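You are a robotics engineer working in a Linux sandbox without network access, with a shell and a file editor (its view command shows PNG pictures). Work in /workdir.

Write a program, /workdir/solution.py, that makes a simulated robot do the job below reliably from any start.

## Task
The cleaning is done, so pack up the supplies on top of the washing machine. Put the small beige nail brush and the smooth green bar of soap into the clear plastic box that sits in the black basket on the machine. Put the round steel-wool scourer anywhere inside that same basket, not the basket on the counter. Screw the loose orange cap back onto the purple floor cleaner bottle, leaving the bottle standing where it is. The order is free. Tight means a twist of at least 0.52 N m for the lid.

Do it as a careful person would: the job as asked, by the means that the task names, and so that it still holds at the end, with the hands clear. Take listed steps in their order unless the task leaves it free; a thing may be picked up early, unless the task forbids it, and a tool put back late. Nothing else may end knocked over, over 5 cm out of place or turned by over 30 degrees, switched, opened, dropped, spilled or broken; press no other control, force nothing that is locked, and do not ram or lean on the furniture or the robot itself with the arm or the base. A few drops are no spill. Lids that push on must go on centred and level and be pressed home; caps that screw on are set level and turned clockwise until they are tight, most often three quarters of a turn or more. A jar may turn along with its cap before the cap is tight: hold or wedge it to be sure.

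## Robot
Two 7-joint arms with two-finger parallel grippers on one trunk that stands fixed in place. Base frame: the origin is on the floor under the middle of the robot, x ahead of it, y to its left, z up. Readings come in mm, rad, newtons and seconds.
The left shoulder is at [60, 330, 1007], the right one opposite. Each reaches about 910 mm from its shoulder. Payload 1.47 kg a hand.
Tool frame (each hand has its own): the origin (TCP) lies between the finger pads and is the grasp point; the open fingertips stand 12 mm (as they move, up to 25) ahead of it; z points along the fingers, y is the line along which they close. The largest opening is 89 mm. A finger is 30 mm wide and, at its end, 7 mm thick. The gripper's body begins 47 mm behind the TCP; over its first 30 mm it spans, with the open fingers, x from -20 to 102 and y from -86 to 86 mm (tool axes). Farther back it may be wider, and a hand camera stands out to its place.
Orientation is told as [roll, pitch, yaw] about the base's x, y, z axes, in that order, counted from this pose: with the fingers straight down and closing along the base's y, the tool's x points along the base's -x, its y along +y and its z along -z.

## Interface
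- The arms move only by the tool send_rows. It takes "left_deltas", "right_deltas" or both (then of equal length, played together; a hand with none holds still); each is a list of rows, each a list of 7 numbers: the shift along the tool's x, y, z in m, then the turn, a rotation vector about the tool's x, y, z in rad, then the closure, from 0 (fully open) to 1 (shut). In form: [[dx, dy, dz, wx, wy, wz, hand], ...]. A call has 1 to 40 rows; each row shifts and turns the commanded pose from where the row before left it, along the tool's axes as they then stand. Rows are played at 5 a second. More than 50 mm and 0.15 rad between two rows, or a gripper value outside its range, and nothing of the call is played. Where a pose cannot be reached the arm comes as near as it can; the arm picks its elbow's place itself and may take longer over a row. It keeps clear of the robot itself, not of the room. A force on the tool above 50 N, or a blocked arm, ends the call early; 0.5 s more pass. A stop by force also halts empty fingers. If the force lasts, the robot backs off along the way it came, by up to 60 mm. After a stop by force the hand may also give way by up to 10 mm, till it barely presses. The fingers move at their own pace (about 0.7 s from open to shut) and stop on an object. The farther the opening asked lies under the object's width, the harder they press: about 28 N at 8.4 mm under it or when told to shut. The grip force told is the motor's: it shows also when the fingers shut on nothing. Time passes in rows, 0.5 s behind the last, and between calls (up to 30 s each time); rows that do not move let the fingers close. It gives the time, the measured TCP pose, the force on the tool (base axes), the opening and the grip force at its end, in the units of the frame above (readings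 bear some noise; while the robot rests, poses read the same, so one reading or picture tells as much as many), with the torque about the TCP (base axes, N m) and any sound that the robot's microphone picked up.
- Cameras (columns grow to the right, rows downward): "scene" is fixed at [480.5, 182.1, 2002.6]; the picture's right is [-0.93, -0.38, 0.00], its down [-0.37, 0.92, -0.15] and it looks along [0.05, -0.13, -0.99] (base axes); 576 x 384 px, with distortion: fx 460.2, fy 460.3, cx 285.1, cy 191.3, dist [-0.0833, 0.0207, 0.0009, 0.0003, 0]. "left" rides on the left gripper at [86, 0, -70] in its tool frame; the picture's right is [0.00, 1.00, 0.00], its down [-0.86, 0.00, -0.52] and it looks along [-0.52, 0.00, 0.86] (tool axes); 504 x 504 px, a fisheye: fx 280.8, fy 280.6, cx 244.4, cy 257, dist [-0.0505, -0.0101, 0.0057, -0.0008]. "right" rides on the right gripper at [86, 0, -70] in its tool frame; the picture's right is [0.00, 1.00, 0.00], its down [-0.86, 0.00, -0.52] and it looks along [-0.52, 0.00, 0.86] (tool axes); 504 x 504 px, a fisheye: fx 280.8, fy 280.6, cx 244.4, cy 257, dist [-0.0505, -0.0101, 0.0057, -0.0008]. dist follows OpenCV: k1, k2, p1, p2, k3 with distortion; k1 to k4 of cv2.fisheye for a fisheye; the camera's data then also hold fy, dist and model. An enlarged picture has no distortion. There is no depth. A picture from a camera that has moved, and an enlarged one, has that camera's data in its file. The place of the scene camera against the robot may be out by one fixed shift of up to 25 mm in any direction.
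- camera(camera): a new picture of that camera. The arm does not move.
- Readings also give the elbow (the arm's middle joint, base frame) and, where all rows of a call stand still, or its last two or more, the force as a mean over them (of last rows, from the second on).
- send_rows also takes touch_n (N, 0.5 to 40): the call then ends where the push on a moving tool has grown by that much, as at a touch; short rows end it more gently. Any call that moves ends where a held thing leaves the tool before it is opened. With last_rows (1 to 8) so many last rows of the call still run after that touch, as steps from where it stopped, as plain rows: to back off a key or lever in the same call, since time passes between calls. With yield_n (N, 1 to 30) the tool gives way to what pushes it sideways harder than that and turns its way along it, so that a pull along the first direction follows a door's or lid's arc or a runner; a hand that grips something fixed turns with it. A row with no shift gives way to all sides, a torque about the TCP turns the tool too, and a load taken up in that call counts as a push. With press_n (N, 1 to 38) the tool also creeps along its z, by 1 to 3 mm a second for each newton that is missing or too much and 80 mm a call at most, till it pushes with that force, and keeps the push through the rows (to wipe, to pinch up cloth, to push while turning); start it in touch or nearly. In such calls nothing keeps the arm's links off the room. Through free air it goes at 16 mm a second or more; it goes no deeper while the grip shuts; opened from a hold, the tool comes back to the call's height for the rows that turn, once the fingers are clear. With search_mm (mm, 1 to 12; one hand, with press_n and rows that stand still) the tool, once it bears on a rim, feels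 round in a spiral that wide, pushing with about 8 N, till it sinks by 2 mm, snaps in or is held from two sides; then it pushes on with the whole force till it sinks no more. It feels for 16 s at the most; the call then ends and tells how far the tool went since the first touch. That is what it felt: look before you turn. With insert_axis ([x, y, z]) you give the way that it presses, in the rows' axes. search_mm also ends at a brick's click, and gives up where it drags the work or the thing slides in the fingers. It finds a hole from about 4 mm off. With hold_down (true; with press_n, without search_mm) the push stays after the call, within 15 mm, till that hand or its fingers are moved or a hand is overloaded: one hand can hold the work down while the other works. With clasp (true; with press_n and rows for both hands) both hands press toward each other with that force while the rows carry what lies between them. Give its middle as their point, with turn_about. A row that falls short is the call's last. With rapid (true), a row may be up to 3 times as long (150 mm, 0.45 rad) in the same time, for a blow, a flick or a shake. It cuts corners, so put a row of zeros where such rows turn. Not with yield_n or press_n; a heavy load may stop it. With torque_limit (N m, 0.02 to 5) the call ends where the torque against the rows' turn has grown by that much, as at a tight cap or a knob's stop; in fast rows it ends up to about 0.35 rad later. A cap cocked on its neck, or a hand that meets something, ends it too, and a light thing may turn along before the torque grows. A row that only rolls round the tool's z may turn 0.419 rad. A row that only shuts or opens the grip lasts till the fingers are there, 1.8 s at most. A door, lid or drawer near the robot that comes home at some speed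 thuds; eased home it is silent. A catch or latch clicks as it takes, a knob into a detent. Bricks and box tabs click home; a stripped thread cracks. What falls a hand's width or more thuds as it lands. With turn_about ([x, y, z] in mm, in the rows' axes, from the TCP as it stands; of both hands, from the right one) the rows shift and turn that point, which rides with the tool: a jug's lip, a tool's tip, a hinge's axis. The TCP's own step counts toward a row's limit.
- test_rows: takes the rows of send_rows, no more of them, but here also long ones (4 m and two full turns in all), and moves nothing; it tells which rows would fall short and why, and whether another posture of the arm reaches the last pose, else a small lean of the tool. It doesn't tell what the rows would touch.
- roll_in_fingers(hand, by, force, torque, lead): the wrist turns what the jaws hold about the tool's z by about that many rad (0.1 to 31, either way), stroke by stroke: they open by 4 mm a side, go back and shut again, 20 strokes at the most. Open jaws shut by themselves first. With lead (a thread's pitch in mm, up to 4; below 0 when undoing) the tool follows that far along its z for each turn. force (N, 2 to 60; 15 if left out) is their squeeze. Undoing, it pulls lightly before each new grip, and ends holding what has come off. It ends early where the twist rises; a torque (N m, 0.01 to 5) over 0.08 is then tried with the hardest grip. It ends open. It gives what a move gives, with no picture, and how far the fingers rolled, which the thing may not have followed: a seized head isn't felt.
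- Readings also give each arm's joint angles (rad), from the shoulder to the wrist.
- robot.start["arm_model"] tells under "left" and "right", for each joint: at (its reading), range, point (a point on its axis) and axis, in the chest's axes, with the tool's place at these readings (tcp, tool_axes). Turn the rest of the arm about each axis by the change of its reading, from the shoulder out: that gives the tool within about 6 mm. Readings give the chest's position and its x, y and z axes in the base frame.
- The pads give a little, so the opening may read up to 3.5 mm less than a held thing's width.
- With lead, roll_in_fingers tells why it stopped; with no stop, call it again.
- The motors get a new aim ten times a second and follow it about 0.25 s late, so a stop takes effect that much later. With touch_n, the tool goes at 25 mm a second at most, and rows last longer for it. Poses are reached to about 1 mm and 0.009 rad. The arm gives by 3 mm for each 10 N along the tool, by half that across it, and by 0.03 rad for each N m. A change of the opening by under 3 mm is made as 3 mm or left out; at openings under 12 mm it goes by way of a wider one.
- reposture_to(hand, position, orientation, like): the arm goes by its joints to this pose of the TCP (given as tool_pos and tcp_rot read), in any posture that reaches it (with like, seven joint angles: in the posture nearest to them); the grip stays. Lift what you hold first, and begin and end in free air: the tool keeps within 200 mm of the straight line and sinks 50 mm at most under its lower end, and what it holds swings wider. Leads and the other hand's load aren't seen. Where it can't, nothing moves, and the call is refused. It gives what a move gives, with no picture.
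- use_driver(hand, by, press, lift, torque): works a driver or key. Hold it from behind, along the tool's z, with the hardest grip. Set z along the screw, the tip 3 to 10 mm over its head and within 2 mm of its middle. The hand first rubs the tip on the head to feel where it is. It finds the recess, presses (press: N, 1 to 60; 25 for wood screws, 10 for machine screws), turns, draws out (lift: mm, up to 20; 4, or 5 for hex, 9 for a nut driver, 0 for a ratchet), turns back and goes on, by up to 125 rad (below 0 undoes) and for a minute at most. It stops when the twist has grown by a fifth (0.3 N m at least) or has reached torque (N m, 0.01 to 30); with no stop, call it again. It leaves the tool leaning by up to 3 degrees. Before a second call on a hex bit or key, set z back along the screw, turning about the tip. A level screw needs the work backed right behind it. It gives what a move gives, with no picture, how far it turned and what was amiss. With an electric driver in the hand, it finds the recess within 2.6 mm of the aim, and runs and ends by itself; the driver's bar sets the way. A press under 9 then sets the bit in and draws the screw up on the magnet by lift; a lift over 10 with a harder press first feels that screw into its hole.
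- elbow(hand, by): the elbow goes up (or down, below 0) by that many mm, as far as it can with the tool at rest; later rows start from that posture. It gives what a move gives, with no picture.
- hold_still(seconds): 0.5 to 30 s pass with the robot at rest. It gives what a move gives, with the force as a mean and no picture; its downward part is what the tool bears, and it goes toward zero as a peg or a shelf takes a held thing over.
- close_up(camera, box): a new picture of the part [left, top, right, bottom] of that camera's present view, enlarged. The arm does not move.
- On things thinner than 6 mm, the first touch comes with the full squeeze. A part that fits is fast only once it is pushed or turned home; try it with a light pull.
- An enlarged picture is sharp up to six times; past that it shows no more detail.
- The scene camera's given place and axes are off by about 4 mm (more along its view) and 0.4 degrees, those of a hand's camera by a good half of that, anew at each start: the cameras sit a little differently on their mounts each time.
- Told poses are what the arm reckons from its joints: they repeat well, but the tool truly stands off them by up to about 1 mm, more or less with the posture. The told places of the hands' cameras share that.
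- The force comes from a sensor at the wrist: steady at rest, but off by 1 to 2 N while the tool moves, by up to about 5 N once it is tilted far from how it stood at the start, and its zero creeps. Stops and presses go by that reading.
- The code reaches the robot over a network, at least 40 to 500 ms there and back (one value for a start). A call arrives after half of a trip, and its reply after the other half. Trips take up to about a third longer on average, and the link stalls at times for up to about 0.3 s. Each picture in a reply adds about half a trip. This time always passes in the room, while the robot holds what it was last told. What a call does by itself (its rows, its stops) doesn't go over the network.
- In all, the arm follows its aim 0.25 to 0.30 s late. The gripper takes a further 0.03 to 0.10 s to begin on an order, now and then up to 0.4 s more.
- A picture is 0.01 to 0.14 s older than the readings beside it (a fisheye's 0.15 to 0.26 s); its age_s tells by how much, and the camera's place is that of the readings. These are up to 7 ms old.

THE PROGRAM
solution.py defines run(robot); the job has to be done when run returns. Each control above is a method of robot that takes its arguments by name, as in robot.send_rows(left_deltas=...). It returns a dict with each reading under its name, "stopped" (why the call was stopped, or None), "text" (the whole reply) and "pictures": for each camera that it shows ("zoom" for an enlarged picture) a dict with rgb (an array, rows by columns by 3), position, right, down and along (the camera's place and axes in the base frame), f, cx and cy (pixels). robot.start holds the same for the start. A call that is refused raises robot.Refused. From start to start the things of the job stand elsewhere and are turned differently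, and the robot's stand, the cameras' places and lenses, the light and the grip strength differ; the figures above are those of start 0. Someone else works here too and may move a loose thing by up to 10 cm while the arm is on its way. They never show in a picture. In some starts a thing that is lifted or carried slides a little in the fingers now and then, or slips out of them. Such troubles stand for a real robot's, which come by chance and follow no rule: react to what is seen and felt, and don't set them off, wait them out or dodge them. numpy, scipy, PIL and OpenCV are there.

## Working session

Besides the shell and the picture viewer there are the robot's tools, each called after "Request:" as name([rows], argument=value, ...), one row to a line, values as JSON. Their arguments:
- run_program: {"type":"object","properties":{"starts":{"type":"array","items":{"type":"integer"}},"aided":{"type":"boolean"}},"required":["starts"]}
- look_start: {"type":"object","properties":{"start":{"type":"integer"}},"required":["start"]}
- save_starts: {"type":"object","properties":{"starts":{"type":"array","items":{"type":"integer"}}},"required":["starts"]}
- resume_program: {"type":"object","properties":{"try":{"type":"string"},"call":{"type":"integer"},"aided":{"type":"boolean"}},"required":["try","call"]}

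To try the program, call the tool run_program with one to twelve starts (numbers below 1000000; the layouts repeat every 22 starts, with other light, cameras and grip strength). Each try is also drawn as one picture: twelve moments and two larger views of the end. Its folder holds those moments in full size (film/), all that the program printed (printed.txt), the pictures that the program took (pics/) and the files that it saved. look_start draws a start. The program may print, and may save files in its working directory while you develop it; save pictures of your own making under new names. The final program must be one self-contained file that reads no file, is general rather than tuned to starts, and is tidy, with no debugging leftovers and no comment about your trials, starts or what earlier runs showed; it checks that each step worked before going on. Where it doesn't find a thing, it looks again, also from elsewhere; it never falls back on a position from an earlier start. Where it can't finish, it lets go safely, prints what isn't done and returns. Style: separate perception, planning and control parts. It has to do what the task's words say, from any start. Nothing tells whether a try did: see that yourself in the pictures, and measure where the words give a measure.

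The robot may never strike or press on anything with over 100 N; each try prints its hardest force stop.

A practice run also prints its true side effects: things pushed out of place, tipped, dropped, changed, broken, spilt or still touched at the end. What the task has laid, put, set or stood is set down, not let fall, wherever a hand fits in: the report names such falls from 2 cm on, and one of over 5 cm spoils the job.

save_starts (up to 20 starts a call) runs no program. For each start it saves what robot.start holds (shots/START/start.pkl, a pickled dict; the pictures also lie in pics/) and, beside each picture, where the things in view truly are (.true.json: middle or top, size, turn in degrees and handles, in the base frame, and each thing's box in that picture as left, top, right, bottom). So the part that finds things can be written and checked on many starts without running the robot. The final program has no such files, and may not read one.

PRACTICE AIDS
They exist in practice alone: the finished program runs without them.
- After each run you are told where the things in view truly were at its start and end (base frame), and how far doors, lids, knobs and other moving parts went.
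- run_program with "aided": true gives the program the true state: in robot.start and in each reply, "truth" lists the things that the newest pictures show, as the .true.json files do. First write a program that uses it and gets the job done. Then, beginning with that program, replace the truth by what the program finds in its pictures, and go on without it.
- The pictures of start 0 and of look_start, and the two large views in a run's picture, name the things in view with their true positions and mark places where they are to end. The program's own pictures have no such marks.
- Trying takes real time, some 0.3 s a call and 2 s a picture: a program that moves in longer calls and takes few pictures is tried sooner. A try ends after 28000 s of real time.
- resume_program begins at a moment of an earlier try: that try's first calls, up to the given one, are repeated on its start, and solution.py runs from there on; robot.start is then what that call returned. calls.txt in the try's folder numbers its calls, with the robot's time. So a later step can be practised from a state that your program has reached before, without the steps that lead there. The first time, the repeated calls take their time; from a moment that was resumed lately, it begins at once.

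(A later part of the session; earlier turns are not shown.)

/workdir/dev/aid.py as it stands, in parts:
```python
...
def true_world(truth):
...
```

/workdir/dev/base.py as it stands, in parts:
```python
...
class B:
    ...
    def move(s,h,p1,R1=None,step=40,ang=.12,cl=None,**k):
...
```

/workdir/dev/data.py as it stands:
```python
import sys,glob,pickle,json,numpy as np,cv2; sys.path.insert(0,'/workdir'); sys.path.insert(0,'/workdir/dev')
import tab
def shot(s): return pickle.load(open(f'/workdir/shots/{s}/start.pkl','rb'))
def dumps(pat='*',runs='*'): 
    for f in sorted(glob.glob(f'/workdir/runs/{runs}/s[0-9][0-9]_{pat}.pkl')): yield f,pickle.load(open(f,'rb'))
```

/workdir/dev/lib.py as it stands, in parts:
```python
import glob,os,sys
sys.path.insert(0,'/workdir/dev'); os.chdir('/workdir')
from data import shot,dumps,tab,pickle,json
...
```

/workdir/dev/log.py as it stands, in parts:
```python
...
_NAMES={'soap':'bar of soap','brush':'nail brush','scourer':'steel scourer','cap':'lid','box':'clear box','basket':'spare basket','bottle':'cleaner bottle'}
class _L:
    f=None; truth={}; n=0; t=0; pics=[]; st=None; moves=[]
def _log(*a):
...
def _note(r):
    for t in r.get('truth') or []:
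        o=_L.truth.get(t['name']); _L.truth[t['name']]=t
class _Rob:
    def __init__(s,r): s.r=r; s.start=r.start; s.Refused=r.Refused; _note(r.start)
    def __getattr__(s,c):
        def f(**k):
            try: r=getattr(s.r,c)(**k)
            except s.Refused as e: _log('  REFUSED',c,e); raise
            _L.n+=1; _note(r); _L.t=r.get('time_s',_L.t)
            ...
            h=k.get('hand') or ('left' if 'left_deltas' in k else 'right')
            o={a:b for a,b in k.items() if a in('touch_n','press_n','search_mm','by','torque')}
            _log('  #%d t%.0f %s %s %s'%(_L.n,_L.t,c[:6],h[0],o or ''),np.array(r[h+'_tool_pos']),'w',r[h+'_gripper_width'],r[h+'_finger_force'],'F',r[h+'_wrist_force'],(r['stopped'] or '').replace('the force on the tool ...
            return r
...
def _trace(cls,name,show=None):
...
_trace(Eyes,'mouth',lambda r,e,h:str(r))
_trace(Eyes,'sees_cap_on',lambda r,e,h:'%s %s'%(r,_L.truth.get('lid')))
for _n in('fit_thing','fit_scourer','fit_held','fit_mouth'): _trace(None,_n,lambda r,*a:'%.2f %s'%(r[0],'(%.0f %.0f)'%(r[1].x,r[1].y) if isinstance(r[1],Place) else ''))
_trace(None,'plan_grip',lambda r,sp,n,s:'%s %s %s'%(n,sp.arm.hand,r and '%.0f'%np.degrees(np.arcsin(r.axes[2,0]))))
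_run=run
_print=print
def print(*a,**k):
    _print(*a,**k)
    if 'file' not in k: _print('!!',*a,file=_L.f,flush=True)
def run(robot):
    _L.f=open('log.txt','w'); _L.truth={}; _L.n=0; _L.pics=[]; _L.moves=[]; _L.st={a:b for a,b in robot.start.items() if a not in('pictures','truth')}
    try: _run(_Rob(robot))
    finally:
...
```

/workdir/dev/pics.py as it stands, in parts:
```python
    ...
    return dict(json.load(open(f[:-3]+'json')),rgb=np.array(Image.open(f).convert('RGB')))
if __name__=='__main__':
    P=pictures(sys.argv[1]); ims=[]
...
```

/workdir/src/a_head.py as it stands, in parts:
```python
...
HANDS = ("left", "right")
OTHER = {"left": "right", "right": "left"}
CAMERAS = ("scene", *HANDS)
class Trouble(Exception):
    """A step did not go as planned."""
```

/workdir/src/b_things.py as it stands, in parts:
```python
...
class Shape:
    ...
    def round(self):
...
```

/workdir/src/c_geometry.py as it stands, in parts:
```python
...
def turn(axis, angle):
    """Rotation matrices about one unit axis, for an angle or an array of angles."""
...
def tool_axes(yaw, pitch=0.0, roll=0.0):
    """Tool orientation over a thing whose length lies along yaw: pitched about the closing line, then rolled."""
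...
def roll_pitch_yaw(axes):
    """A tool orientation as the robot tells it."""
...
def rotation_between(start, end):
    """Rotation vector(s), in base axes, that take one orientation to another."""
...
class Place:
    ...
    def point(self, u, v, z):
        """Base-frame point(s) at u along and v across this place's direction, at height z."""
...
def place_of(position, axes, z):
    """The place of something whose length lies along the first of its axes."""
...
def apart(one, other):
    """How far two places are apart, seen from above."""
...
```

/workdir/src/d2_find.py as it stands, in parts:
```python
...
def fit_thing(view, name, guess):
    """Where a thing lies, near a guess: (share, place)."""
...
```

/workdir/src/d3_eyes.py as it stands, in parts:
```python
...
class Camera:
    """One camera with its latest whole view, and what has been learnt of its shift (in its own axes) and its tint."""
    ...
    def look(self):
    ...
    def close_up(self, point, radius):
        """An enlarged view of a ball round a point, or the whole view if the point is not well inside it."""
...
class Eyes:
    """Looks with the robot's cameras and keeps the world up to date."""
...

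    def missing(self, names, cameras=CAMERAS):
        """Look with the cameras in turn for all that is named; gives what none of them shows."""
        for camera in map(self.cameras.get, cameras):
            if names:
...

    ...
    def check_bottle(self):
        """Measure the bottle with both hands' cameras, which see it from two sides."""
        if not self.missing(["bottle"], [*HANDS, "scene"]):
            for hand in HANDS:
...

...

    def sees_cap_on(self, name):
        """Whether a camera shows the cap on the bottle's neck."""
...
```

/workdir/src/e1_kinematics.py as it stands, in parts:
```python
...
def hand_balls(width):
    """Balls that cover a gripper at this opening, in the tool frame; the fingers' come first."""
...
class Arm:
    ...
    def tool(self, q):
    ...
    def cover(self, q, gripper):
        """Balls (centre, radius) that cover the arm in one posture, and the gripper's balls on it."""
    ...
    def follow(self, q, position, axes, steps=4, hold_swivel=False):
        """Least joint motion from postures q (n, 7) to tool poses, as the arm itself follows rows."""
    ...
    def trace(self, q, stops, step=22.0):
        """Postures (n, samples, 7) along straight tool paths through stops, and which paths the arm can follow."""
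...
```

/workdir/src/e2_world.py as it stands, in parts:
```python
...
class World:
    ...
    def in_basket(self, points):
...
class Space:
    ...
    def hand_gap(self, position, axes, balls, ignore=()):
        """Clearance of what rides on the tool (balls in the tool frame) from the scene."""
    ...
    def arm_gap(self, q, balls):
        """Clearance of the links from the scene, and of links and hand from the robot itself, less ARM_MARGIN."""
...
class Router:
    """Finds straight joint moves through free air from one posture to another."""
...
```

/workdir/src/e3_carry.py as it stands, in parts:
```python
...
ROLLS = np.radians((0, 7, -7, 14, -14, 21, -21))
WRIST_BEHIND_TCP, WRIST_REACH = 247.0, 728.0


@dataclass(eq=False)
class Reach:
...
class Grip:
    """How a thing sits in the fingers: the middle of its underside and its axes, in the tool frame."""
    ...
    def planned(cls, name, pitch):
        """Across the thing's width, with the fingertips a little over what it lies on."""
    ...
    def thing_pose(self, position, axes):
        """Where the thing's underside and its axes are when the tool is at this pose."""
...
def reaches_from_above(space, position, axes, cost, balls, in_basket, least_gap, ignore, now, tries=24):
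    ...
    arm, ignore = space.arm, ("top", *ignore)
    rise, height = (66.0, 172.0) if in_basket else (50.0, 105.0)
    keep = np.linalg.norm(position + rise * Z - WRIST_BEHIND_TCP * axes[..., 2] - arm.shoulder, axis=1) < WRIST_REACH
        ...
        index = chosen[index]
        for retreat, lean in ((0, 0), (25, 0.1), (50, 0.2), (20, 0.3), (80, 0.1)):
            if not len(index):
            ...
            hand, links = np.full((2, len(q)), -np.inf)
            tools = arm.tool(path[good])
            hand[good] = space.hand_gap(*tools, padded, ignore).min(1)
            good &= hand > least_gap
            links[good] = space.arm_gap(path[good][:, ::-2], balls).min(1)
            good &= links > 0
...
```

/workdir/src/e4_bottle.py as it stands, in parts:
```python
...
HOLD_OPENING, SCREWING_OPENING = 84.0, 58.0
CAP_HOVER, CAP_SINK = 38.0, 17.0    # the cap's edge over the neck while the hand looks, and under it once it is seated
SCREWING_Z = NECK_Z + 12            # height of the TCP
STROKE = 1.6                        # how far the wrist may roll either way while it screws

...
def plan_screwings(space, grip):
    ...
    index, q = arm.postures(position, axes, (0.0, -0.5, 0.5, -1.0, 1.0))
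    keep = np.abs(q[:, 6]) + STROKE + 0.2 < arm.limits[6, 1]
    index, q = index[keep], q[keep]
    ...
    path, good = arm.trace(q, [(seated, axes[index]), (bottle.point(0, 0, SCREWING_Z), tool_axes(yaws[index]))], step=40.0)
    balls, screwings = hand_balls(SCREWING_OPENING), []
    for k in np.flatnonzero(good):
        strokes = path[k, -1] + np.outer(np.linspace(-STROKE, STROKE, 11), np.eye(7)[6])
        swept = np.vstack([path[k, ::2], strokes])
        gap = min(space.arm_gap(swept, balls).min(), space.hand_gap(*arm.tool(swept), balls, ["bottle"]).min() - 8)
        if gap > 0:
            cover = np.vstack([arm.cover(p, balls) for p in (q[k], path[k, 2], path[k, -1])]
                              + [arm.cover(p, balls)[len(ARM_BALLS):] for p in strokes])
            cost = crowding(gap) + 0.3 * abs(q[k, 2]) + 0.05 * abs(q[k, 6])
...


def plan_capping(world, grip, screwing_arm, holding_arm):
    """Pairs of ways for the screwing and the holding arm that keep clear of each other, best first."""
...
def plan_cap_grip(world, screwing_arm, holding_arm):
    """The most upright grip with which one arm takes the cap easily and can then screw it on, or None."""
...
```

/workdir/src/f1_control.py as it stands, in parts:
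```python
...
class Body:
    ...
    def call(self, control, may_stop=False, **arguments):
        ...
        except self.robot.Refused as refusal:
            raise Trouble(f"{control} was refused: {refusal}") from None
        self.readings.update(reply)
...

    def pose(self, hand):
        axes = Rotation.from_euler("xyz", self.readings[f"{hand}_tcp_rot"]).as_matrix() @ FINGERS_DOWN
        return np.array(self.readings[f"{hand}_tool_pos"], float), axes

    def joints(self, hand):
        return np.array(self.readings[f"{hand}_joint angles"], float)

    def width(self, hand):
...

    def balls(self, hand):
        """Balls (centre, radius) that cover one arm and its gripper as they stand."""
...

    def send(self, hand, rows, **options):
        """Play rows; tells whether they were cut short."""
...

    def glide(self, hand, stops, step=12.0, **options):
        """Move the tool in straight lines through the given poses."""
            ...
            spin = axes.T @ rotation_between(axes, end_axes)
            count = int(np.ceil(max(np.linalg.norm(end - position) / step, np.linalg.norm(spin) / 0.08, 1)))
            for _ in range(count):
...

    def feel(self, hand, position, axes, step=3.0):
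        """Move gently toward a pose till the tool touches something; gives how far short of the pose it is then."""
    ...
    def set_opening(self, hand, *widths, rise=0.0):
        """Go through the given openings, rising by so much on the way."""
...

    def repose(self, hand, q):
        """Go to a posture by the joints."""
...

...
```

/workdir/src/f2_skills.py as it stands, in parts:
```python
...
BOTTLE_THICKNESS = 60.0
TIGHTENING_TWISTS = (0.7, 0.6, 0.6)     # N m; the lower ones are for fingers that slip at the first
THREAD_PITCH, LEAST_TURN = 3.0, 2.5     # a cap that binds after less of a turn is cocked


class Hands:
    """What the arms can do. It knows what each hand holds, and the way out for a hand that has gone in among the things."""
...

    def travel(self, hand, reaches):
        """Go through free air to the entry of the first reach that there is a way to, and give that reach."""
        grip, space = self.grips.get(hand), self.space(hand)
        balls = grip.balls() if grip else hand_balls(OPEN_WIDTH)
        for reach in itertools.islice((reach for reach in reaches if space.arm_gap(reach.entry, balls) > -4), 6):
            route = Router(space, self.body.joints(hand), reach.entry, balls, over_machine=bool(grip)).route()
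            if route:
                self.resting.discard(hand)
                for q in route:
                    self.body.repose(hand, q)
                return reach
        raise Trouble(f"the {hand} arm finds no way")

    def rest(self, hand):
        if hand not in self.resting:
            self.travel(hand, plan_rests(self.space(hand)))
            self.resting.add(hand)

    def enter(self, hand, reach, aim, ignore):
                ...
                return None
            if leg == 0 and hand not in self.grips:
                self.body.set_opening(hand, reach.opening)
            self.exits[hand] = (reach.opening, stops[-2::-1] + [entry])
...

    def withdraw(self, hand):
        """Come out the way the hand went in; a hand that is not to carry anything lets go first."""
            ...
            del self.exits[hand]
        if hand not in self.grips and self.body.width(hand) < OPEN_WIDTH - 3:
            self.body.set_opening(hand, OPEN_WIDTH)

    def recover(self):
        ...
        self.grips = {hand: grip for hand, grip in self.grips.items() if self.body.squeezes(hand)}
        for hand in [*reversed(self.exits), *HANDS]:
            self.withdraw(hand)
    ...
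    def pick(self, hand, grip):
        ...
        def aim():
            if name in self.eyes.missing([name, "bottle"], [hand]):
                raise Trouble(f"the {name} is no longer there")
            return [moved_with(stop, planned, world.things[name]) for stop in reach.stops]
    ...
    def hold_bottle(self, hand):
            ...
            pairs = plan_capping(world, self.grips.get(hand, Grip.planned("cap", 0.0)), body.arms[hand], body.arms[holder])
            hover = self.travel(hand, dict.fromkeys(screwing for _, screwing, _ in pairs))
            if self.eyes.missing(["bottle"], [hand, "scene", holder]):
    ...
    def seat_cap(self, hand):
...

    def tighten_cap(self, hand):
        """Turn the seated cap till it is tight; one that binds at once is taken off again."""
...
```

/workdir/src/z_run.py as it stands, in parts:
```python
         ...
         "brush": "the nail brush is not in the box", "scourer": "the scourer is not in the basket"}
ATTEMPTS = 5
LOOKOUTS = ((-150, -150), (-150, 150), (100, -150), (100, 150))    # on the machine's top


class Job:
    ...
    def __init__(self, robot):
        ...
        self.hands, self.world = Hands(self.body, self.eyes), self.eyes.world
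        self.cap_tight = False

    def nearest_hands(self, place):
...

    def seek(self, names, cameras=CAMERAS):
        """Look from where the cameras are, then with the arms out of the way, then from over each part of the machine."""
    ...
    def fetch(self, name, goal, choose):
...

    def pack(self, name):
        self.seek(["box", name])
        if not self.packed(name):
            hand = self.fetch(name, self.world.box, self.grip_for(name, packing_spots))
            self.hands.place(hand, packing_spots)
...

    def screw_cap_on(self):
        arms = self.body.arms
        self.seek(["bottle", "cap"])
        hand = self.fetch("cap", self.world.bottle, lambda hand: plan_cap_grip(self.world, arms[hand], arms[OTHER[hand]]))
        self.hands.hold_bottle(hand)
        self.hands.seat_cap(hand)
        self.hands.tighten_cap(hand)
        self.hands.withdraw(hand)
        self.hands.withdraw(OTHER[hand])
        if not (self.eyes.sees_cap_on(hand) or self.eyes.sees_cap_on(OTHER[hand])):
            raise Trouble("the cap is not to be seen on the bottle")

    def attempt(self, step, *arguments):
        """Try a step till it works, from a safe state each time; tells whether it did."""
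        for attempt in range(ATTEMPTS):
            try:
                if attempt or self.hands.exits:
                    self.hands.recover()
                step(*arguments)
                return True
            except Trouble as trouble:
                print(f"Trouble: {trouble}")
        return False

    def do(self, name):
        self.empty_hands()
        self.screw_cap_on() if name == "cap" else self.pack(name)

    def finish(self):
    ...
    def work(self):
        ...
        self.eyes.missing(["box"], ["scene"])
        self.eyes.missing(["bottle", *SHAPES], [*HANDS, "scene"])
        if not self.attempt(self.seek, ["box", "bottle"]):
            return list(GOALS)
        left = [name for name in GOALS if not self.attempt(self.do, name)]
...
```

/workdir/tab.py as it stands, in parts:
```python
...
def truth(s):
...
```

```bash
cd /workdir; cut -c1-200 runs/013_start100/log.txt | grep -v "^    fit_" | sed -n '91,260p' | grep -v "send_r\|NOT FOUND"
```

```text
    find box by left #86 (757 190 19) err (-2 3 1) tilt None z 858 
    check_grip soap change [-0.5  0.   0.5] -0.5 shift -0.3 err [-3.7  0.2 -1.1] tilt 5 
    find box by left #88 (757 190 19) err (-2 3 1) tilt None z 858 
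SEEK ['soap'] ['left', 'scene']
    find soap by left #95 (798 202 139) err (-3 2 1) tilt 0 z 873 
SEEK ['box', 'brush']
    find box by scene #96 (757 190 19) err (-2 3 1) tilt None z 858 
    find brush by scene #97 (734 -158 90) err (-6 2 0) tilt 0 z 867 
    plan_grip brush left None 
    plan_grip brush right None 
    plan_grip brush right 0 1.4s
REST left
  #98 t150 repost l  [ 328.8  330.6 1290.7] w 88.8 0.0 F [-0.7, 0.0, 0.2] 
PICK right brush 0
  #99 t153 repost r  [ 594.6 -199.2 1236.8] w 88.8 0.1 F [0.2, 0.6, 0.1] 
  #100 t155 repost r  [ 729.1 -158.2  991.8] w 88.8 0.0 F [0.6, -0.2, -0.4] 
    find brush by right #102 (740 -160 90) err (0 0 0) tilt 0 z 867 
    find brush by right #106 (740 -161 90) err (-0 -1 0) tilt 0 z 867 
PLACE right 
  #111 t168 repost r  [615.5 -69.7 992. ] w 36.8 27.7 F [0.3, -0.5, -0.2] 
    check_grip brush change [ 3.  -0.   2.4] -0.9 shift 0.8 err [0.8 0.7 1. ] tilt 7 
    check_grip brush change [ 0.   0.  -0.7] 0.8 shift 0.9 err [1.6 0.7 1.8] tilt 7 
SEEK ['brush'] ['right', 'scene']
    find brush by right #121 (616 -70 -29) err (-1 2 1) tilt 4 z 870 
    plan_grip brush left -10 1.1s
REST right
  #122 t185 repost r  [ 459.5 -161.3 1274.9] w 88.8 0.1 F [0.3, 0.1, -0.1] 
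  #123 t188 repost r  [ 194.4 -563.5 1290.3] w 88.8 0.1 F [0.1, -0.5, -0.6] 
PICK left brush -10
  #124 t190 repost l  [ 421.3  -62.4 1221.3] w 88.8 0.0 F [-0.1, -0.3, 0.3] 
  #125 t191 repost l  [614.  -68.9 992.9] w 88.8 0.0 F [-0.5, 0.4, 1.0] 
    find brush by left #127 (613 -69 -29) err (-4 3 1) tilt 4 z 870 
    find brush by left #131 (614 -69 -29) err (-3 3 1) tilt 4 z 870 
!! Trouble: stopped in row 9 (left hand): the held thing left the tool; the commanded pose is now the measured one
RECOVER
  #136 t204 hold_s r  [ 194.7 -563.6 1290. ] w 88.8 0.1 F [0.2, 0.1, -0.3] 
SEEK ['box', 'brush']
    find box by scene #140 (757 190 19) err (-2 3 1) tilt None z 858 
    find brush by left #143 (699 -27 127) err (-2 0 -1) tilt 180 z 867 
    plan_grip brush left 0 
REST right
PICK left brush 0
  #144 t211 repost l  [667.2 -21.7 993.3] w 88.8 0.1 F [-0.7, 0.1, 0.0] 
    find brush by left #146 (700 -27 127) err (-1 -0 -1) tilt 180 z 867 
!! Trouble: the brush is no longer there
RECOVER
  #152 t217 hold_s r  [ 194.7 -563.6 1290. ] w 88.8 0.0 F [0.3, -0.1, -0.1] 
SEEK ['box', 'brush']
    find box by scene #156 (800 78 -13) err (-3 1 0) tilt None z 858 
    find brush by left #160 (700 -29 127) err (-1 -2 -1) tilt 180 z 867 
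    plan_grip brush left None 
    plan_grip brush right None 
    plan_grip brush right None 
    plan_grip brush left None 
!! Trouble: neither hand can take the brush
RECOVER
  #161 t225 hold_s r  [ 194.7 -563.6 1290. ] w 88.8 0.1 F [0.2, 0.1, -0.4] 
SEEK ['box', 'brush']
    find box by scene #162 (800 78 -13) err (-3 1 0) tilt None z 858 
    find brush by left #166 (700 -30 127) err (-1 -3 -1) tilt 180 z 867 
    plan_grip brush left None 
    plan_grip brush right None 
    plan_grip brush right None 
    plan_grip brush left None 
!! Trouble: neither hand can take the brush
RECOVER
  #167 t227 hold_s r  [ 194.7 -563.6 1290. ] w 88.8 0.1 F [0.2, 0.2, -0.2] 
SEEK ['box', 'brush']
    find box by scene #168 (800 78 -13) err (-3 1 0) tilt None z 858 
    find brush by left #172 (700 -29 127) err (-1 -2 -1) tilt 180 z 867 
    plan_grip brush left None 
    plan_grip brush right None 
    plan_grip brush right None 
    plan_grip brush left None 
!! Trouble: neither hand can take the brush
SEEK ['box', 'scourer']
    find box by scene #173 (800 78 -13) err (-3 1 0) tilt None z 858 
    find scourer by right #202 (446 10 0) err (-6 -3 0) tilt 0 z 867 
    plan_grip scourer left -30 1.9s
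REST right
PICK left scourer -30
  #203 t239 repost l  [ 586.5 -160.7 1275.3] w 88.4 0.0 F [0.4, 0.1, -0.6] 
  #204 t242 repost l  [445.3   3.8 983.1] w 88.8 0.1 F [-0.6, 0.5, 0.4] 
    find scourer by left #206 (453 11 0) err (1 -2 0) tilt 0 z 867 
    find scourer by left #210 (453 10 0) err (1 -3 0) tilt 0 z 867 
PLACE left 
  #216 t256 repost l  [ 657.3 -153.9 1129.5] w 47.6 11.3 F [0.2, 0.5, -0.7] 
  REFUSED reposture_to it found no way there; nothing moved
!! Trouble: reposture_to was refused: it found no way there; nothing moved
RECOVER
  #217 t258 hold_s r  [ 194.8 -563.6 1290. ] w 88.8 0.0 F [0.2, -0.2, -0.1] 
PLACE left 
  #218 t260 repost l  [584.4 -98.1 983.6] w 47.2 10.9 F [0.0, 0.3, -0.3] 
    check_grip scourer change [0. 0. 0.] 0.0 shift -0.3 err [-3.7  0.3 -7.7] tilt 3 
    check_grip scourer change [0. 0. 0.] 0.0 shift -0.3 err [-3.5  0.4 -8. ] tilt 3 
SEEK ['box', 'scourer']
    find box by scene #227 (800 78 -13) err (-3 1 0) tilt None z 858 
    find scourer by scene #228 (591 -95 -149) err (-6 -3 0) tilt 7 z 871 
    plan_grip scourer left -30 1.7s
REST right
PICK left scourer -30
  #229 t275 repost l  [584.9 -98.  983.8] w 88.8 0.0 F [-0.5, 0.3, -0.2] 
    find scourer by left #231 (594 -93 -149) err (-3 -1 0) tilt 7 z 871 
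    find scourer by left #235 (595 -94 -149) err (-2 -2 0) tilt 7 z 871 
```

```bash
cd /workdir && python3 - <<'EOF'
import re
def sub(f,a,b,n=1):
    s=open('src/'+f).read(); assert s.count(a)>=1,(f,a); open('src/'+f,'w').write(s.replace(a,b) if n==0 else s.replace(a,b,n))

sub('a_head.py','''    """A step did not go as planned."""
''','''    """A step did not go as planned."""


class Refusal(Trouble):
    """The robot would not make a move."""
''')

# ---- planning
sub('e3_carry.py','''WRIST_BEHIND_TCP, WRIST_REACH = 247.0, 728.0
''','''WRIST_BEHIND_TCP, WRIST_REACH = 247.0, 728.0
ENTRY_GAP = 16.0        # room round the hand where a free move ends
WAYS_OUT = ((0, 0), (25, 0.1), (50, 0.2), (20, 0.3), (80, 0.1))     # how far a rising hand draws back and leans
''')
sub('e3_carry.py','rise, height = (66.0, 172.0) if in_basket else (50.0, 105.0)','rise, heights = (66.0, (172.0,)) if in_basket else (50.0, (105.0, 180.0))')
sub('e3_carry.py','for retreat, lean in ((0, 0), (25, 0.1), (50, 0.2), (20, 0.3), (80, 0.1)):','for (retreat, lean), height in itertools.product(WAYS_OUT, heights):')
sub('e3_carry.py','''            tools = arm.tool(path[good])
            hand[good] = space.hand_gap(*tools, padded, ignore).min(1)
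            good &= hand > least_gap
''','''            gaps = space.hand_gap(*arm.tool(path[good]), padded, ignore)
            hand[good] = np.minimum(gaps.min(1), gaps[:, -1] - ENTRY_GAP)
            good &= hand > least_gap
''')
sub('e4_bottle.py','STROKE = 1.6                        # how far the wrist may roll either way while it screws','STROKE = 1.8                        # how far the wrist rolls for each new grip on the cap')
sub('e4_bottle.py','keep = np.abs(q[:, 6]) + STROKE + 0.2 < arm.limits[6, 1]','keep = np.abs(q[:, 6]) + STROKE / 2 + 0.2 < arm.limits[6, 1]')
sub('e4_bottle.py','''    balls, screwings = hand_balls(SCREWING_OPENING), []
    for k in np.flatnonzero(good):
        strokes = path[k, -1] + np.outer(np.linspace(-STROKE, STROKE, 11), np.eye(7)[6])
''','''    halves, free = zip(*(arm.trace(path[:, -1], [(bottle.point(0, 0, SCREWING_Z), tool_axes(yaws[index] + way * STROKE / 2))])
                         for way in (-1, 1)))
    balls, screwings = hand_balls(SCREWING_OPENING), []
    for k in np.flatnonzero(good & np.all(free, 0)):
        strokes = np.vstack([half[k, ::-2] for half in halves])
''')
sub('e4_bottle.py','''for p in (q[k], path[k, 2], path[k, -1])]
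                              + [arm.cover(p, balls)[len(ARM_BALLS):] for p in strokes])''','''for p in (q[k], path[k, 2], halves[0][k, -1], halves[1][k, -1])]
                              + [arm.cover(p, balls)[len(ARM_BALLS):] for p in strokes])''')

# ---- control
sub('f1_control.py','raise Trouble(f"{control} was refused: {refusal}") from None','raise Refusal(f"{control} was refused: {refusal}") from None')
sub('f1_control.py','''    def balls(self, hand):''','''    def torque(self, hand):
        """The twist in N m with which something holds back a clockwise turn of the tool, seen from above."""
        return float(self.readings[f"{hand}_ft_torque"][2])

    def balls(self, hand):''')
s=open('src/f1_control.py').read()
s=s[:s.index('    def repose(')]+'''    def repose(self, hand, q, in_halves=True):
        """Go to a posture by the joints, if need be in two halves; tells whether the robot would."""
        position, axes = self.arms[hand].tool(q)
        try:
            self.call("reposture_to", hand=hand, position=position.tolist(), orientation=roll_pitch_yaw(axes), like=q.tolist())
        except Refusal:
            return in_halves and all(self.repose(hand, goal, False) for goal in ((self.joints(hand) + q) / 2, q))
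        return True

    def roll(self, hand, angle, step, lead=0.0, **options):
        """Roll the downward tool clockwise, sinking by lead for each turn; gives how far it has rolled."""
        before, count = self.pose(hand)[1], int(np.ceil(abs(angle) / step))
        share = angle / count
        self.send(hand, [[0, 0, lead * share / (2000 * np.pi), 0, 0, share, self.closure[hand]]] * count, **options)
        return -float(rotation_between(before, self.pose(hand)[1])[2])
'''
open('src/f1_control.py','w').write(s)

sub('f2_skills.py','''TIGHTENING_TWISTS = (0.7, 0.6, 0.6)     # N m; the lower ones are for fingers that slip at the first
THREAD_PITCH, LEAST_TURN = 3.0, 2.5     # a cap that binds after less of a turn is cocked
''','''THREAD_PITCH, MOST_STROKES = 3.0, 8
# Twists in N m: over the first the cap binds, the second is aimed at, and the third will do where the fingers slip.
BINDING_TWIST, FULL_TWIST, LEAST_TWIST = 0.2, 0.75, 0.57
GRIP_STIFFNESS = 2.2    # N m for each rad by which the fingers wind up on a cap that stands still
''')
s=open('src/f2_skills.py').read()
a=s.index('    def travel('); b=s.index('    def rest(')
s=s[:a]+'''    def travel(self, hand, reaches):
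        """Go through free air to the entry of the first reach that there is a way to, and give that reach."""
        body, grip, space = self.body, self.grips.get(hand), self.space(hand)
        if reaches and not grip and reaches[0].opening < body.width(hand) - 3:
            body.set_opening(hand, reaches[0].opening)
        balls = grip.balls() if grip else hand_balls(body.width(hand))
        free = (reach for reach in reaches
                if space.arm_gap(reach.entry, balls) > -4 and space.hand_gap(*space.arm.tool(reach.entry), balls) > 3)
        for reach in itertools.islice(free, 8):
            route = Router(space, body.joints(hand), reach.entry, balls, over_machine=bool(grip)).route()
            if route:
                self.resting.discard(hand)
                if all(body.repose(hand, q) for q in route):
                    return reach
        raise Trouble(f"the {hand} arm finds no way")

'''+s[b:]
a=s.index('    def tighten_cap(')
s=s[:a]+'''    def surround_cap(self, hand):
        """Bring the open fingers down round a cap that already sits on the neck."""
        body, cap = self.body, self.eyes.cap_on_neck(hand)
        if cap is None:
            raise Trouble("the cap is no longer on the bottle")
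        axes = body.pose(hand)[1]
        body.set_opening(hand, SCREWING_OPENING)
        body.glide(hand, [(cap.point(0, 0, SCREWING_Z + 40), axes)])
        if body.feel(hand, cap.point(0, 0, SCREWING_Z), axes) > 3:
            raise Trouble("the fingers met something on their way round the cap")

    def wind(self, hand, idle):
        """Turn the gripped cap through one stroke, gently once it binds; gives how far it ran free and the greatest twist."""
        body, turned, free, greatest = self.body, 0.0, STROKE, 0.0
        for _ in range(12):
            twist = body.torque(hand) - idle
            greatest = max(greatest, twist)
            if twist > BINDING_TWIST:
                free = min(free, turned)
            if twist > FULL_TWIST or turned > STROKE - 0.08:
                break
            if twist > BINDING_TWIST:
                turned += body.roll(hand, min((FULL_TWIST + 0.1 - twist) / GRIP_STIFFNESS, STROKE - turned), 0.04)
            else:
                turned += body.roll(hand, STROKE - turned, 0.12, THREAD_PITCH, may_stop=True, torque_limit=BINDING_TWIST + 0.05)
        return free, greatest

    def tighten_cap(self, hand, newly_seated):
        """Turn the cap, grip after grip, till it is tight; one that binds as soon as it is seated is cocked, and is taken off."""
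        body, (position, axes), slips = self.body, self.body.pose(hand), 0
        self.exits[hand] = (SCREWING_OPENING, [(position + (CAP_HOVER + CAP_SINK) * Z, axes)])
        start = turn(Z, STROKE / 2) @ axes
        for stroke in range(MOST_STROKES):
            body.glide(hand, [(np.r_[position[:2], body.pose(hand)[0][2]], start)], turn_step=0.14)
            idle = body.torque(hand)
            body.set_opening(hand, 0.0)
            if abs(body.width(hand) - SHAPES["cap"].width) > 3.5:
                raise Trouble("the fingers did not get hold of the cap on the bottle")
            free, twist = self.wind(hand, idle)
            if newly_seated and stroke == 0 and free < STROKE - 0.5 and twist > 2 * BINDING_TWIST:
                body.glide(hand, [(position, start)])
                self.grips[hand] = Grip.planned("cap", 0.0)
                raise Trouble("the cap sits cocked on the neck")
            body.set_opening(hand, SCREWING_OPENING)
            slips += twist > LEAST_TWIST
            if twist > FULL_TWIST or slips > 1:
                body.glide(hand, [(body.pose(hand)[0], axes)], turn_step=0.14)
                return twist
        raise Trouble("the cap does not get tight")
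'''
s=s.replace('''        if hand not in self.grips and self.body.width(hand) < OPEN_WIDTH - 3:
            self.body.set_opening(hand, OPEN_WIDTH)
''','')
s=s.replace("for hand in [*reversed(self.exits), *HANDS]:","for hand in list(self.exits)[::-1]:")
s=s.replace('''            if leg == 0 and hand not in self.grips:
''','''            if hand not in self.grips and abs(self.body.width(hand) - reach.opening) > 3:
''')
s=s.replace('''            if name in self.eyes.missing([name, "bottle"], [hand]):
                raise''','''            if name in self.eyes.missing([name] + ["bottle"] * (apart(planned, world.bottle) < 250), [hand]):
                del world.things[name]
                raise''')
s=s.replace("self.travel(hand, dict.fromkeys(screwing for _, screwing, _ in pairs))","self.travel(hand, list(dict.fromkeys(screwing for _, screwing, _ in pairs)))")
open('src/f2_skills.py','w').write(s)
sub('f1_control.py','def glide(self, hand, stops, step=12.0, **options):','def glide(self, hand, stops, step=12.0, turn_step=0.08, **options):')
sub('f1_control.py','np.linalg.norm(spin) / 0.08, 1)','np.linalg.norm(spin) / turn_step, 1)')

# ---- eyes
s=open('src/d3_eyes.py').read()
s=s[:s.index('    def sees_cap_on(')]+'''    def cap_on_neck(self, name):
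        """Where a camera shows the cap on the bottle's neck, or None."""
        camera, neck = self.cameras[name], replace(self.world.bottle, z=NECK_Z - CAP_SINK)
        camera.look()
        share, place = fit_thing(camera.close_up(neck.point(0, 0, neck.z + 12), 45), "cap", neck)
        return place if share > 0.45 and apart(place, neck) < 15 else None
'''
s=s.replace('''    def missing(self, names, cameras=CAMERAS):
        """Look with the cameras in turn for all that is named; gives what none of them shows."""
        for camera in map(self.cameras.get, cameras):''','''    def nearest_cameras(self):
        middle = self.world.machine.point(0, 0, TOP_Z)
        return [*sorted(HANDS, key=lambda hand: np.linalg.norm(self.body.pose(hand)[0] - middle)), "scene"]

    def missing(self, names, cameras=None):
        """Look with the cameras in turn for all that is named; gives what none of them shows."""
        for camera in map(self.cameras.get, cameras or self.nearest_cameras()):''')
s=s.replace('if not self.missing(["bottle"], [*HANDS, "scene"]):','if not self.missing(["bottle"]):')
open('src/d3_eyes.py','w').write(s)

# ---- job
sub('z_run.py','''        self.cap_tight = False
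''','''        self.cap_seated = False
''')
sub('z_run.py','def seek(self, names, cameras=CAMERAS):','def seek(self, names, cameras=None):')
sub('z_run.py','''    def pack(self, name):
        self.seek(["box", name])
''','''    def pack(self, name):
        if name not in self.world.things:
            self.seek([name])
''')
s=open('src/z_run.py').read()
a=s.index('    def screw_cap_on('); b=s.index('    def attempt(')
s=s[:a]+'''    def screw_cap_on(self):
        arms, hands, world = self.body.arms, self.hands, self.world
        newly_seated = "cap" in world.things or not any(map(self.eyes.cap_on_neck, self.eyes.nearest_cameras()))
        if newly_seated:
            if "cap" not in world.things:
                self.seek(["cap"])
            hand = self.fetch("cap", world.bottle, lambda hand: plan_cap_grip(world, arms[hand], arms[OTHER[hand]]))
            hands.hold_bottle(hand)
            hands.seat_cap(hand)
        else:
            hand = max(self.nearest_hands(world.bottle),
                       key=lambda hand: bool(plan_capping(world, Grip.planned("cap", 0.0), arms[hand], arms[OTHER[hand]])))
            hands.hold_bottle(hand)
            hands.surround_cap(hand)
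        print(f"The cap is screwed on with {hands.tighten_cap(hand, newly_seated):.2f} N m.")
        hands.withdraw(hand)
        hands.withdraw(OTHER[hand])

'''+s[b:]
s=s.replace('''        self.cap_seated = False
''','')
s=s.replace('''            except Trouble as trouble:
                print(f"Trouble: {trouble}")
        return False''','''            except FAULTS as trouble:
                print(f"Trouble: {trouble}")
        return False''')
s=s.replace('''ATTEMPTS = 5
''','''ATTEMPTS = 5
FAULTS = (Trouble, ArithmeticError, LookupError, ValueError, cv2.error)     # the others may come of a picture that makes no sense
''')
s=s.replace('''        self.empty_hands()
        self.screw_cap_on() if name == "cap" else self.pack(name)
''','''        self.eyes.missing(["box", "bottle"], ["scene"])
        self.empty_hands()
        if name == "cap":
            self.screw_cap_on()
        else:
            self.pack(name)
''')
s=s.replace('''        self.eyes.missing(["bottle", *SHAPES], [*HANDS, "scene"])
        if not self.attempt(self.seek, ["box", "bottle"]):
''','''        self.eyes.missing(["bottle", *SHAPES])
        if not self.attempt(self.seek, [name for name in ("box", "bottle") if getattr(self.world, name) is None]):
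''')
s=s.replace("    except Trouble as trouble:\n        print(f\"Trouble: {trouble}\")\n        left","    except FAULTS as trouble:\n        print(f\"Trouble: {trouble}\")\n        left")
open('src/z_run.py','w').write(s)

s=open('dev/log.py').read()
s=s.replace("_trace(Eyes,'sees_cap_on',lambda r,e,h:'%s %s'%(r,_L.truth.get('lid')))","_trace(Eyes,'cap_on_neck',lambda r,e,h:'%s %s'%(r,_L.truth.get('lid')))\n_trace(Hands,'wind',lambda r,*a:'%.2f %.2f'%r)")
s=s.replace("_log('  REFUSED',c,e)","_log('  REFUSED',c,e,k.get('hand'),np.round(k.get('like',0),2).tolist())")
s=s.replace("    if 'file' not in k: _print('!!',*a,file=_L.f,flush=True)","    if 'file' not in k:\n        _print('!!',*a,file=_L.f,flush=True)\n        import sys\n        if sys.exc_info()[0] and not isinstance(sys.exc_info()[1],Trouble): _print(traceback.format_exc(),file=_L.f,flush=True); _print('EXCEPTION',sys.exc_info()[0])")
s=s.replace("('touch_n','press_n','search_mm','by','torque')","('touch_n','press_n','search_mm','torque_limit')")
s=s.replace("'F',r[h+'_wrist_force'],","'F',r[h+'_wrist_force'],r[h+'_ft_torque'][2],")
s=s.replace("""    for t in r.get('truth') or []:
        o=_L.truth.get(t['name']); _L.truth[t['name']]=t""","""    for t in r.get('truth') or []:
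        o=_L.truth.get(t['name']); _L.truth[t['name']]=t
        if o and t['name'] in _NAMES.values() and _L.job:
            a,b=(np.array(x.get('centre',x.get('top'))) for x in(o,t)); n=[k for k in _NAMES if _NAMES[k]==t['name']][0]
            if np.linalg.norm(a-b)>6 and (n not in SHAPES or n in _L.job.world.things and a[2]<880 and b[2]<880): _log('  ** MOVED',n,a,b,o.get('yaw'),t.get('yaw'),t.get('tilt'))""")
s=s.replace("st=None; moves=[]","st=None; moves=[]; job=None")
s=s.replace("_run=run\n","_work=Job.work\ndef _w(s): _L.job=s; return _work(s)\nJob.work=_w\n_run=run\n")
s=s.replace("_L.truth={}; _L.n=0;","_L.truth={}; _L.job=None; _L.n=0;")
open('dev/log.py','w').write(s)
EOF
./build.sh dev/log.py; cat dev/t9.py
```

```text
2010 solution.py
import sys,json; sys.path.insert(0,'/workdir'); 
from solution import *
import tab, time
def shot(s): return pickle.load(open(f'/workdir/shots/{s}/start.pkl','rb'))
far=np.array([[0,0,3000,1.]])
def thing_of(grip,r):
    p,R=r.stops[-1]; f=p+R@grip.foot; A=R@grip.axes
    return Place(f[0],f[1],np.arctan2(A[1,0],A[0,0]),BOX_FLOOR_Z), np.degrees(np.arcsin(A[2,1]))
for s in map(int,sys.argv[1:]) if len(sys.argv)>1 else range(22):
    st=shot(s); T=list(tab.truth(s).values()); w=true_world(T); w.things.pop('cap')
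    class R: start=st
    body=Body(R); h='right' if s==21 else 'left'
    sp=Space(w,body.arms[h],far); t=time.time(); print(s,end=' ')
    for name,lr in (('soap',True),('brush',False)):
        spots=box_spots(w,name,lr); best=None
        for pitch in PITCHES:
            g=Grip.planned(name,pitch); rs=plan_placings(sp,g,spots)
            pk=plan_picks(sp,g)[0]
            if rs:
                c=rs[0].cost+0.6*abs(pitch)
                if best is None or c<best[0]: best=(c,pitch,g,rs[0],pk)
        if best is None: print(name,'NONE',end=' | '); continue
        c,pitch,g,r,pk=best; pl,roll=thing_of(g,r); u,v=w.box.local(pl.xy)
        gap=sp.hand_gap(*r.stops[-1],g.balls(6),['top',name])
        print(name,'c%.2f pitch %d roll %d u %d v %d th %d gap %.1f J4 %.2f pick %s'%(c,round(np.degrees(pitch)),round(roll),round(u),round(v),round(np.degrees(wrap(pl.yaw-w.box.yaw,np.pi))),gap,r.final[3],bool(pk)),end=' | ')
        w.things[name]=pl
    print('%.1fs'%(time.time()-t))
```

```bash
cd /workdir && cat > dev/fake.py <<'EOF'
"""Kinematic stand-in for the robot with perfect sight: tests planning and job logic offline.  fake.py [-v] starts"""
import sys; sys.path.insert(0,'/workdir/dev')
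from lib import *
import copy
class Fake:
    class Refused(Exception): pass
    def __init__(s,n):
        s.start=shot(n); s.W=true_world(list(tab.truth(n).values()))
        s.arms={h:Arm(s.start,h) for h in HANDS}; s.q={h:np.array(s.start[h+'_joint angles']) for h in HANDS}; s.w=dict.fromkeys(HANDS,88.8); s.held={}; s.t=0; s.screw=0; s.tq=dict.fromkeys(HANDS,0); s.on=None; s.sq={}; s.min=(99,''); s.log=[]
    def reply(s,**k):
        s.t+=1; r=dict(stopped=None,text='',time_s=s.t,pictures={})
        for h in HANDS:
            p,R=s.arms[h].tool(s.q[h]); r.update({h+'_tool_pos':list(p),h+'_tcp_rot':roll_pitch_yaw(R),h+'_joint angles':list(s.q[h]),h+'_gripper_width':s.w[h],h+'_wrist_force':[0,0,0],h+'_ft_torque':[0,0,s.tq[h]],h+'_finger_force':25*(h in s.sq)})
        r.update(k); return r
    def reposture_to(s,hand,position,orientation,like):
        s.q[hand]=np.array(like); s.log.append(hand[0]); return s.reply()
    def send_rows(s,left_deltas=None,right_deltas=None,**o):
        h,rows=('left',left_deltas) if left_deltas else ('right',right_deltas); a=s.arms[h]; p,R=a.tool(s.q[h]); stop=None
        for r in rows:
            assert np.linalg.norm(r[:3])<=.05 and np.linalg.norm(r[3:6])<=.15
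            p=p+R@np.array(r[:3])*1000; R=R@Rotation.from_rotvec(r[3:6]).as_matrix(); q,ok=a.follow(s.q[h][None],p[None],R[None],6); s.q[h]=q[0]
            if not ok[0] or np.any(np.abs(q[0,6])>3.0): print('FAKE: unreachable row',h,p)
            w=88.8*(1-r[6])
            if h in s.sq and w>s.w[h]+1:
                n=s.sq.pop(h); s.tq[h]=0
                if h in s.held:
                    g=s.held.pop(h); f,A=g.thing_pose(p,R)
                    if f[2]>1050: s.on=f
                    else: s.W.things[n]=place_of(f,A,TOP_Z if f[2]<854 else BOX_FLOOR_Z if f[2]<870 else 890.)
            if h not in s.sq:
                s.w[h]=w
                for n,t in list(s.W.things.items()):
                    if w<SHAPES[n].width-(20 if n=='scourer' else 0) and np.linalg.norm(t.point(0,0,t.z+15)-p)<45 and h not in s.sq:
                        A=turn(Z,np.arctan2(R[1,1],R[0,1])-np.pi/2+np.pi*0); g=JOB.hands.intended
                        s.w[h]=SHAPES[n].width-(25 if n=='scourer' else 0); s.sq[h]=n; s.held[h]=g; del s.W.things[n]
                if h not in s.sq and w<60 and np.linalg.norm(s.W.bottle.xy-p[:2])<50 and p[2]<1030 and abs(R[2,2])<.8 and 'cap' not in s.W.things: s.w[h]=60; s.sq[h]='bottle'
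                if h not in s.sq and w<39 and s.on is not None and np.linalg.norm(s.on-p)<45: s.w[h]=39; s.sq[h]='neck'
            if s.sq.get(h)=='neck':
                s.screw+=r[5]; s.tq[h]=s.tq[h]+2*r[5] if s.screw>4.2 else .04
                if s.tq[h]>o.get('torque_limit',9): stop='torque'; break
            if h in s.held and o.get('touch_n'):
                f,_=s.held[h].thing_pose(p,R); n=s.held[h].name
                floor=1081 if f[2]>1050 else TOP_Z if not s.W.in_basket(f[:2]) else 888 if n=='scourer' else 858
                if f[2]<=floor+1: stop='touch'; break
        return s.reply(stopped=stop)
    def hold_still(s,seconds): return s.reply()
def _cal(e): return e.body.robot.W.machine
def _find(e,c,n):
    W=e.body.robot.W
    if n=='box': e.world.box,e.world.basket=W.box,W.basket
    elif n=='bottle': e.world.bottle=W.bottle
    elif n in W.things: e.world.things[n]=W.things[n]
    else: return False
    return True
Eyes.calibrate=_cal; Eyes.find=_find; Camera.look=lambda c:None; Eyes.check_bottle=lambda e:None; Eyes.check_grip=lambda e,h,g:g
Eyes.mouth=lambda e,h:e.world.bottle.point(0,0,1084); Eyes.cap_on_neck=lambda e,h:None if e.body.robot.on is None else e.world.bottle
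Camera.__init__=lambda c,b,n:None
_pick=Hands.pick
def pick(s,h,g):
    s.intended=g; s.body.robot.log.append(' %s:%s%.0f '%(g.name,h[0],np.degrees(np.arcsin(g.axes[2,0])))); return _pick(s,h,g)
Hands.pick=pick
if __name__=='__main__':
    for n in map(int,sys.argv[1:]):
        f=Fake(n); t=time.time(); JOB=Job(f); left=JOB.work(); print('=====',n,'LEFT',left,'cpu %.0f calls %d'%(time.time()-t,f.t),''.join(f.log),flush=True)
EOF
export OMP_NUM_THREADS=1; (python3 dev/fake.py $(seq 0 10) > /tmp/f1.txt 2>&1 &) ; python3 dev/fake.py $(seq 11 21) > /tmp/f2.txt 2>&1; sleep 15; cat /tmp/f1.txt /tmp/f2.txt | grep -v "screwed on with"
```

```text
===== 0 LEFT [] cpu 19 calls 87 r cap:l20 lllrrrrrr soap:l0 lll brush:l-30 llll scourer:l0 lllll
===== 1 LEFT [] cpu 16 calls 87 r cap:l10 lllrrrrrr soap:l-20 lll brush:l-20 llll scourer:l-20 lllll
Trouble: there is no room to set the brush down
===== 2 LEFT [] cpu 24 calls 114 r cap:l20 lllrrrrr soap:l-20 llll brush:r-40 rrrrrrrrrrrr brush:l-20 lll scourer:l10 lllll
===== 3 LEFT [] cpu 16 calls 87 r cap:l10 lllrrrrrr soap:l-20 lll brush:l-20 llll scourer:l-20 lllll
===== 4 LEFT [] cpu 17 calls 87 r cap:l20 llllrrrrr soap:l0 lll brush:l-30 llll scourer:l10 lllll
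===== 5 LEFT [] cpu 24 calls 104 r cap:l20 lllrrrrrr soap:l-10 lllll brush:r0 rrrrr brush:l-20 lll scourer:l-10 lllll
===== 6 LEFT [] cpu 24 calls 102 r cap:l20 lllrrrrr soap:l-20 llll brush:r0 rrrrr brush:l-10 lll scourer:l-30 lllll
Trouble: there is no room to take the cap
Trouble: there is no room to take the cap
Trouble: there is no room to take the cap
Trouble: there is no room to take the cap
Trouble: there is no room to take the cap
===== 7 LEFT ['cap'] cpu 23 calls 111 r cap:l0 llll cap:l0 llll cap:l0 llll cap:l0 llll cap:l0 llll soap:l0 lll brush:l-20 llll scourer:l-10 lllll
===== 8 LEFT [] cpu 30 calls 105 r cap:l10 lllrrrrrrr soap:l-10 llll brush:r10 rrrrr brush:l-20 llll scourer:l-10 lllll
Trouble: there is no room to set the brush down
===== 9 LEFT [] cpu 33 calls 130 r cap:l10 lllrrrrrrr soap:l-30 lllll brush:r0 rrrrr brush:l-30 lllllllll brush:l-30 lll scourer:l-30 lllll
===== 10 LEFT [] cpu 16 calls 87 r cap:l10 lllrrrrrr soap:l0 lll brush:l-30 llll scourer:l-10 lllll
===== 11 LEFT [] cpu 15 calls 87 r cap:l10 lllrrrrrr soap:l-20 lll brush:l-40 llll scourer:l-30 lllll
Trouble: there is no room to take the cap
Trouble: there is no room to take the cap
Trouble: there is no room to take the cap
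Trouble: there is no room to take the cap
Trouble: there is no room to take the cap
===== 12 LEFT ['cap'] cpu 47 calls 128 r cap:l10 llll cap:l10 llll cap:l10 llll cap:l10 llll cap:l10 llll soap:l-10 llll brush:r0 rrrrr brush:l-20 llll scourer:l-10 lllll
===== 13 LEFT [] cpu 16 calls 87 r cap:l10 lllrrrrrr soap:l-10 lll brush:l-40 llll scourer:l-10 lllll
===== 14 LEFT [] cpu 15 calls 87 r cap:l10 lllrrrrrr soap:l0 lll brush:l-20 llll scourer:l0 lllll
===== 15 LEFT [] cpu 16 calls 87 r cap:l10 lllrrrrrr soap:l-10 lll brush:l-20 llll scourer:l-10 lllll
===== 16 LEFT [] cpu 19 calls 92 r cap:l10 lllrrrrrr soap:l-20 lllll brush:r-40 rrrrrrr scourer:l10 llll
===== 17 LEFT [] cpu 14 calls 91 r cap:l20 llllrrrr soap:l-20 lllll brush:r-30 rrrrrr scourer:l-20 lllll
===== 18 LEFT [] cpu 25 calls 105 r cap:l0 lllrrrrrrr soap:l-20 lllll brush:r0 rrrrr brush:l-20 lll scourer:l-20 lllll
===== 19 LEFT [] cpu 19 calls 92 r cap:l10 lllrrrrrr soap:l-20 lllll brush:r-30 rrrrrr scourer:l-30 lllll
===== 20 LEFT [] cpu 24 calls 103 r cap:l10 lllrrrrrr soap:l-20 llll brush:r0 rrrrr brush:l-20 lll scourer:l-20 lllll
===== 21 LEFT [] cpu 23 calls 89 l cap:r0 rrrlllllllll soap:r0 rr brush:r10 rrrr scourer:r-10 rrrrr
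```

```bash
cd /workdir && cat > /tmp/d.py <<'EOF'
import sys; sys.path.insert(0,'/workdir/dev')
import fake, lib
from fake import *
_c=lib.can_follow
def cf(space, reach, now, stops, balls, ignore):
    r=_c(space, reach, now, stops, balls, ignore)
    if not r:
        (path,), (good,) = space.arm.trace(now[None], stops)
        print('CF',good,space.hand_gap(*space.arm.tool(path), balls, ("top", *ignore)),space.arm_gap(path, balls),path[:,3],path[-1],reach.final,[s[0] for s in stops],space.arm.tool(now)[0]); raise SystemExit
    return r
lib.can_follow=cf
for n in (7,12,2,9):
    f=Fake(n); fake.JOB=Job(f)
    try: fake.JOB.work()
    except SystemExit: pass
EOF
python3 /tmp/d.py
```

```text
CF True [94.22 85.85 80.44 73.5  61.41 53.93 52.88 48.99 47.67 47.67] [28.13 28.14 28.14 28.14 28.14 28.14 28.13 15.27  3.25 -6.14] [1.94 2.   2.06 2.11 2.15 2.2  2.24 2.26 2.29 2.31] [ 0.67 -0.   -0.    2.31  0.    0.83 -0.9 ] [ 0.67 -0.    0.    2.31  0.    0.83 -0.9 ] [array([400.  ,  60.  , 930.36]), array([400.  ,  60.  , 880.36])] [ 400.     60.   1060.36]
CF True [54.25 49.06 43.7  43.29 41.3  35.45 31.19 29.26 28.6  29.13] [28.16 28.17 28.19 28.2  28.22 28.23 28.23 20.07  5.32 -8.2 ] [1.83 1.89 1.95 2.   2.05 2.09 2.13 2.16 2.18 2.2 ] [ 0.99  0.09 -0.4   2.2  -0.17  0.92 -1.14] [ 0.98  0.09 -0.4   2.2  -0.17  0.92 -1.14] [array([449.18, 106.92, 932.08]), array([449.18, 106.92, 882.08])] [ 449.18  106.92 1062.08]
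The cap is screwed on with 0.80 N m.
CF True [76.32 65.36 53.42 42.29 30.42 13.3   9.75  6.91  4.07] [28.21 28.21 28.21 28.21 28.21 28.21 25.04  7.03 -8.98] [0.99 0.96 0.93 0.89 0.83 0.76 0.81 0.84 0.86] [ 0.6   1.08  0.    0.86 -0.58  0.62  0.5 ] [ 0.6   1.08  0.    0.86 -0.58  0.62  0.5 ] [array([775.15, 104.44, 963.95]), array([775.15, 104.44, 897.95])] [ 753.78   91.47 1069.95]
The cap is screwed on with 0.80 N m.
CF True [72.47 60.27 53.74 44.04 25.13 11.36  7.86  5.02  2.18] [28.14 28.14 28.14 28.14 28.14 28.13 16.69  4.74 -6.74] [1.05 1.04 1.01 0.98 0.94 0.89 0.94 0.98 1.01] [ 0.21  0.94 -0.    1.01  0.35  0.75 -0.7 ] [ 0.21  0.94  0.    1.01  0.35  0.75 -0.7 ] [array([825.99, 129.41, 962.33]), array([825.99, 129.41, 896.33])] [ 801.81  135.74 1068.33]
```

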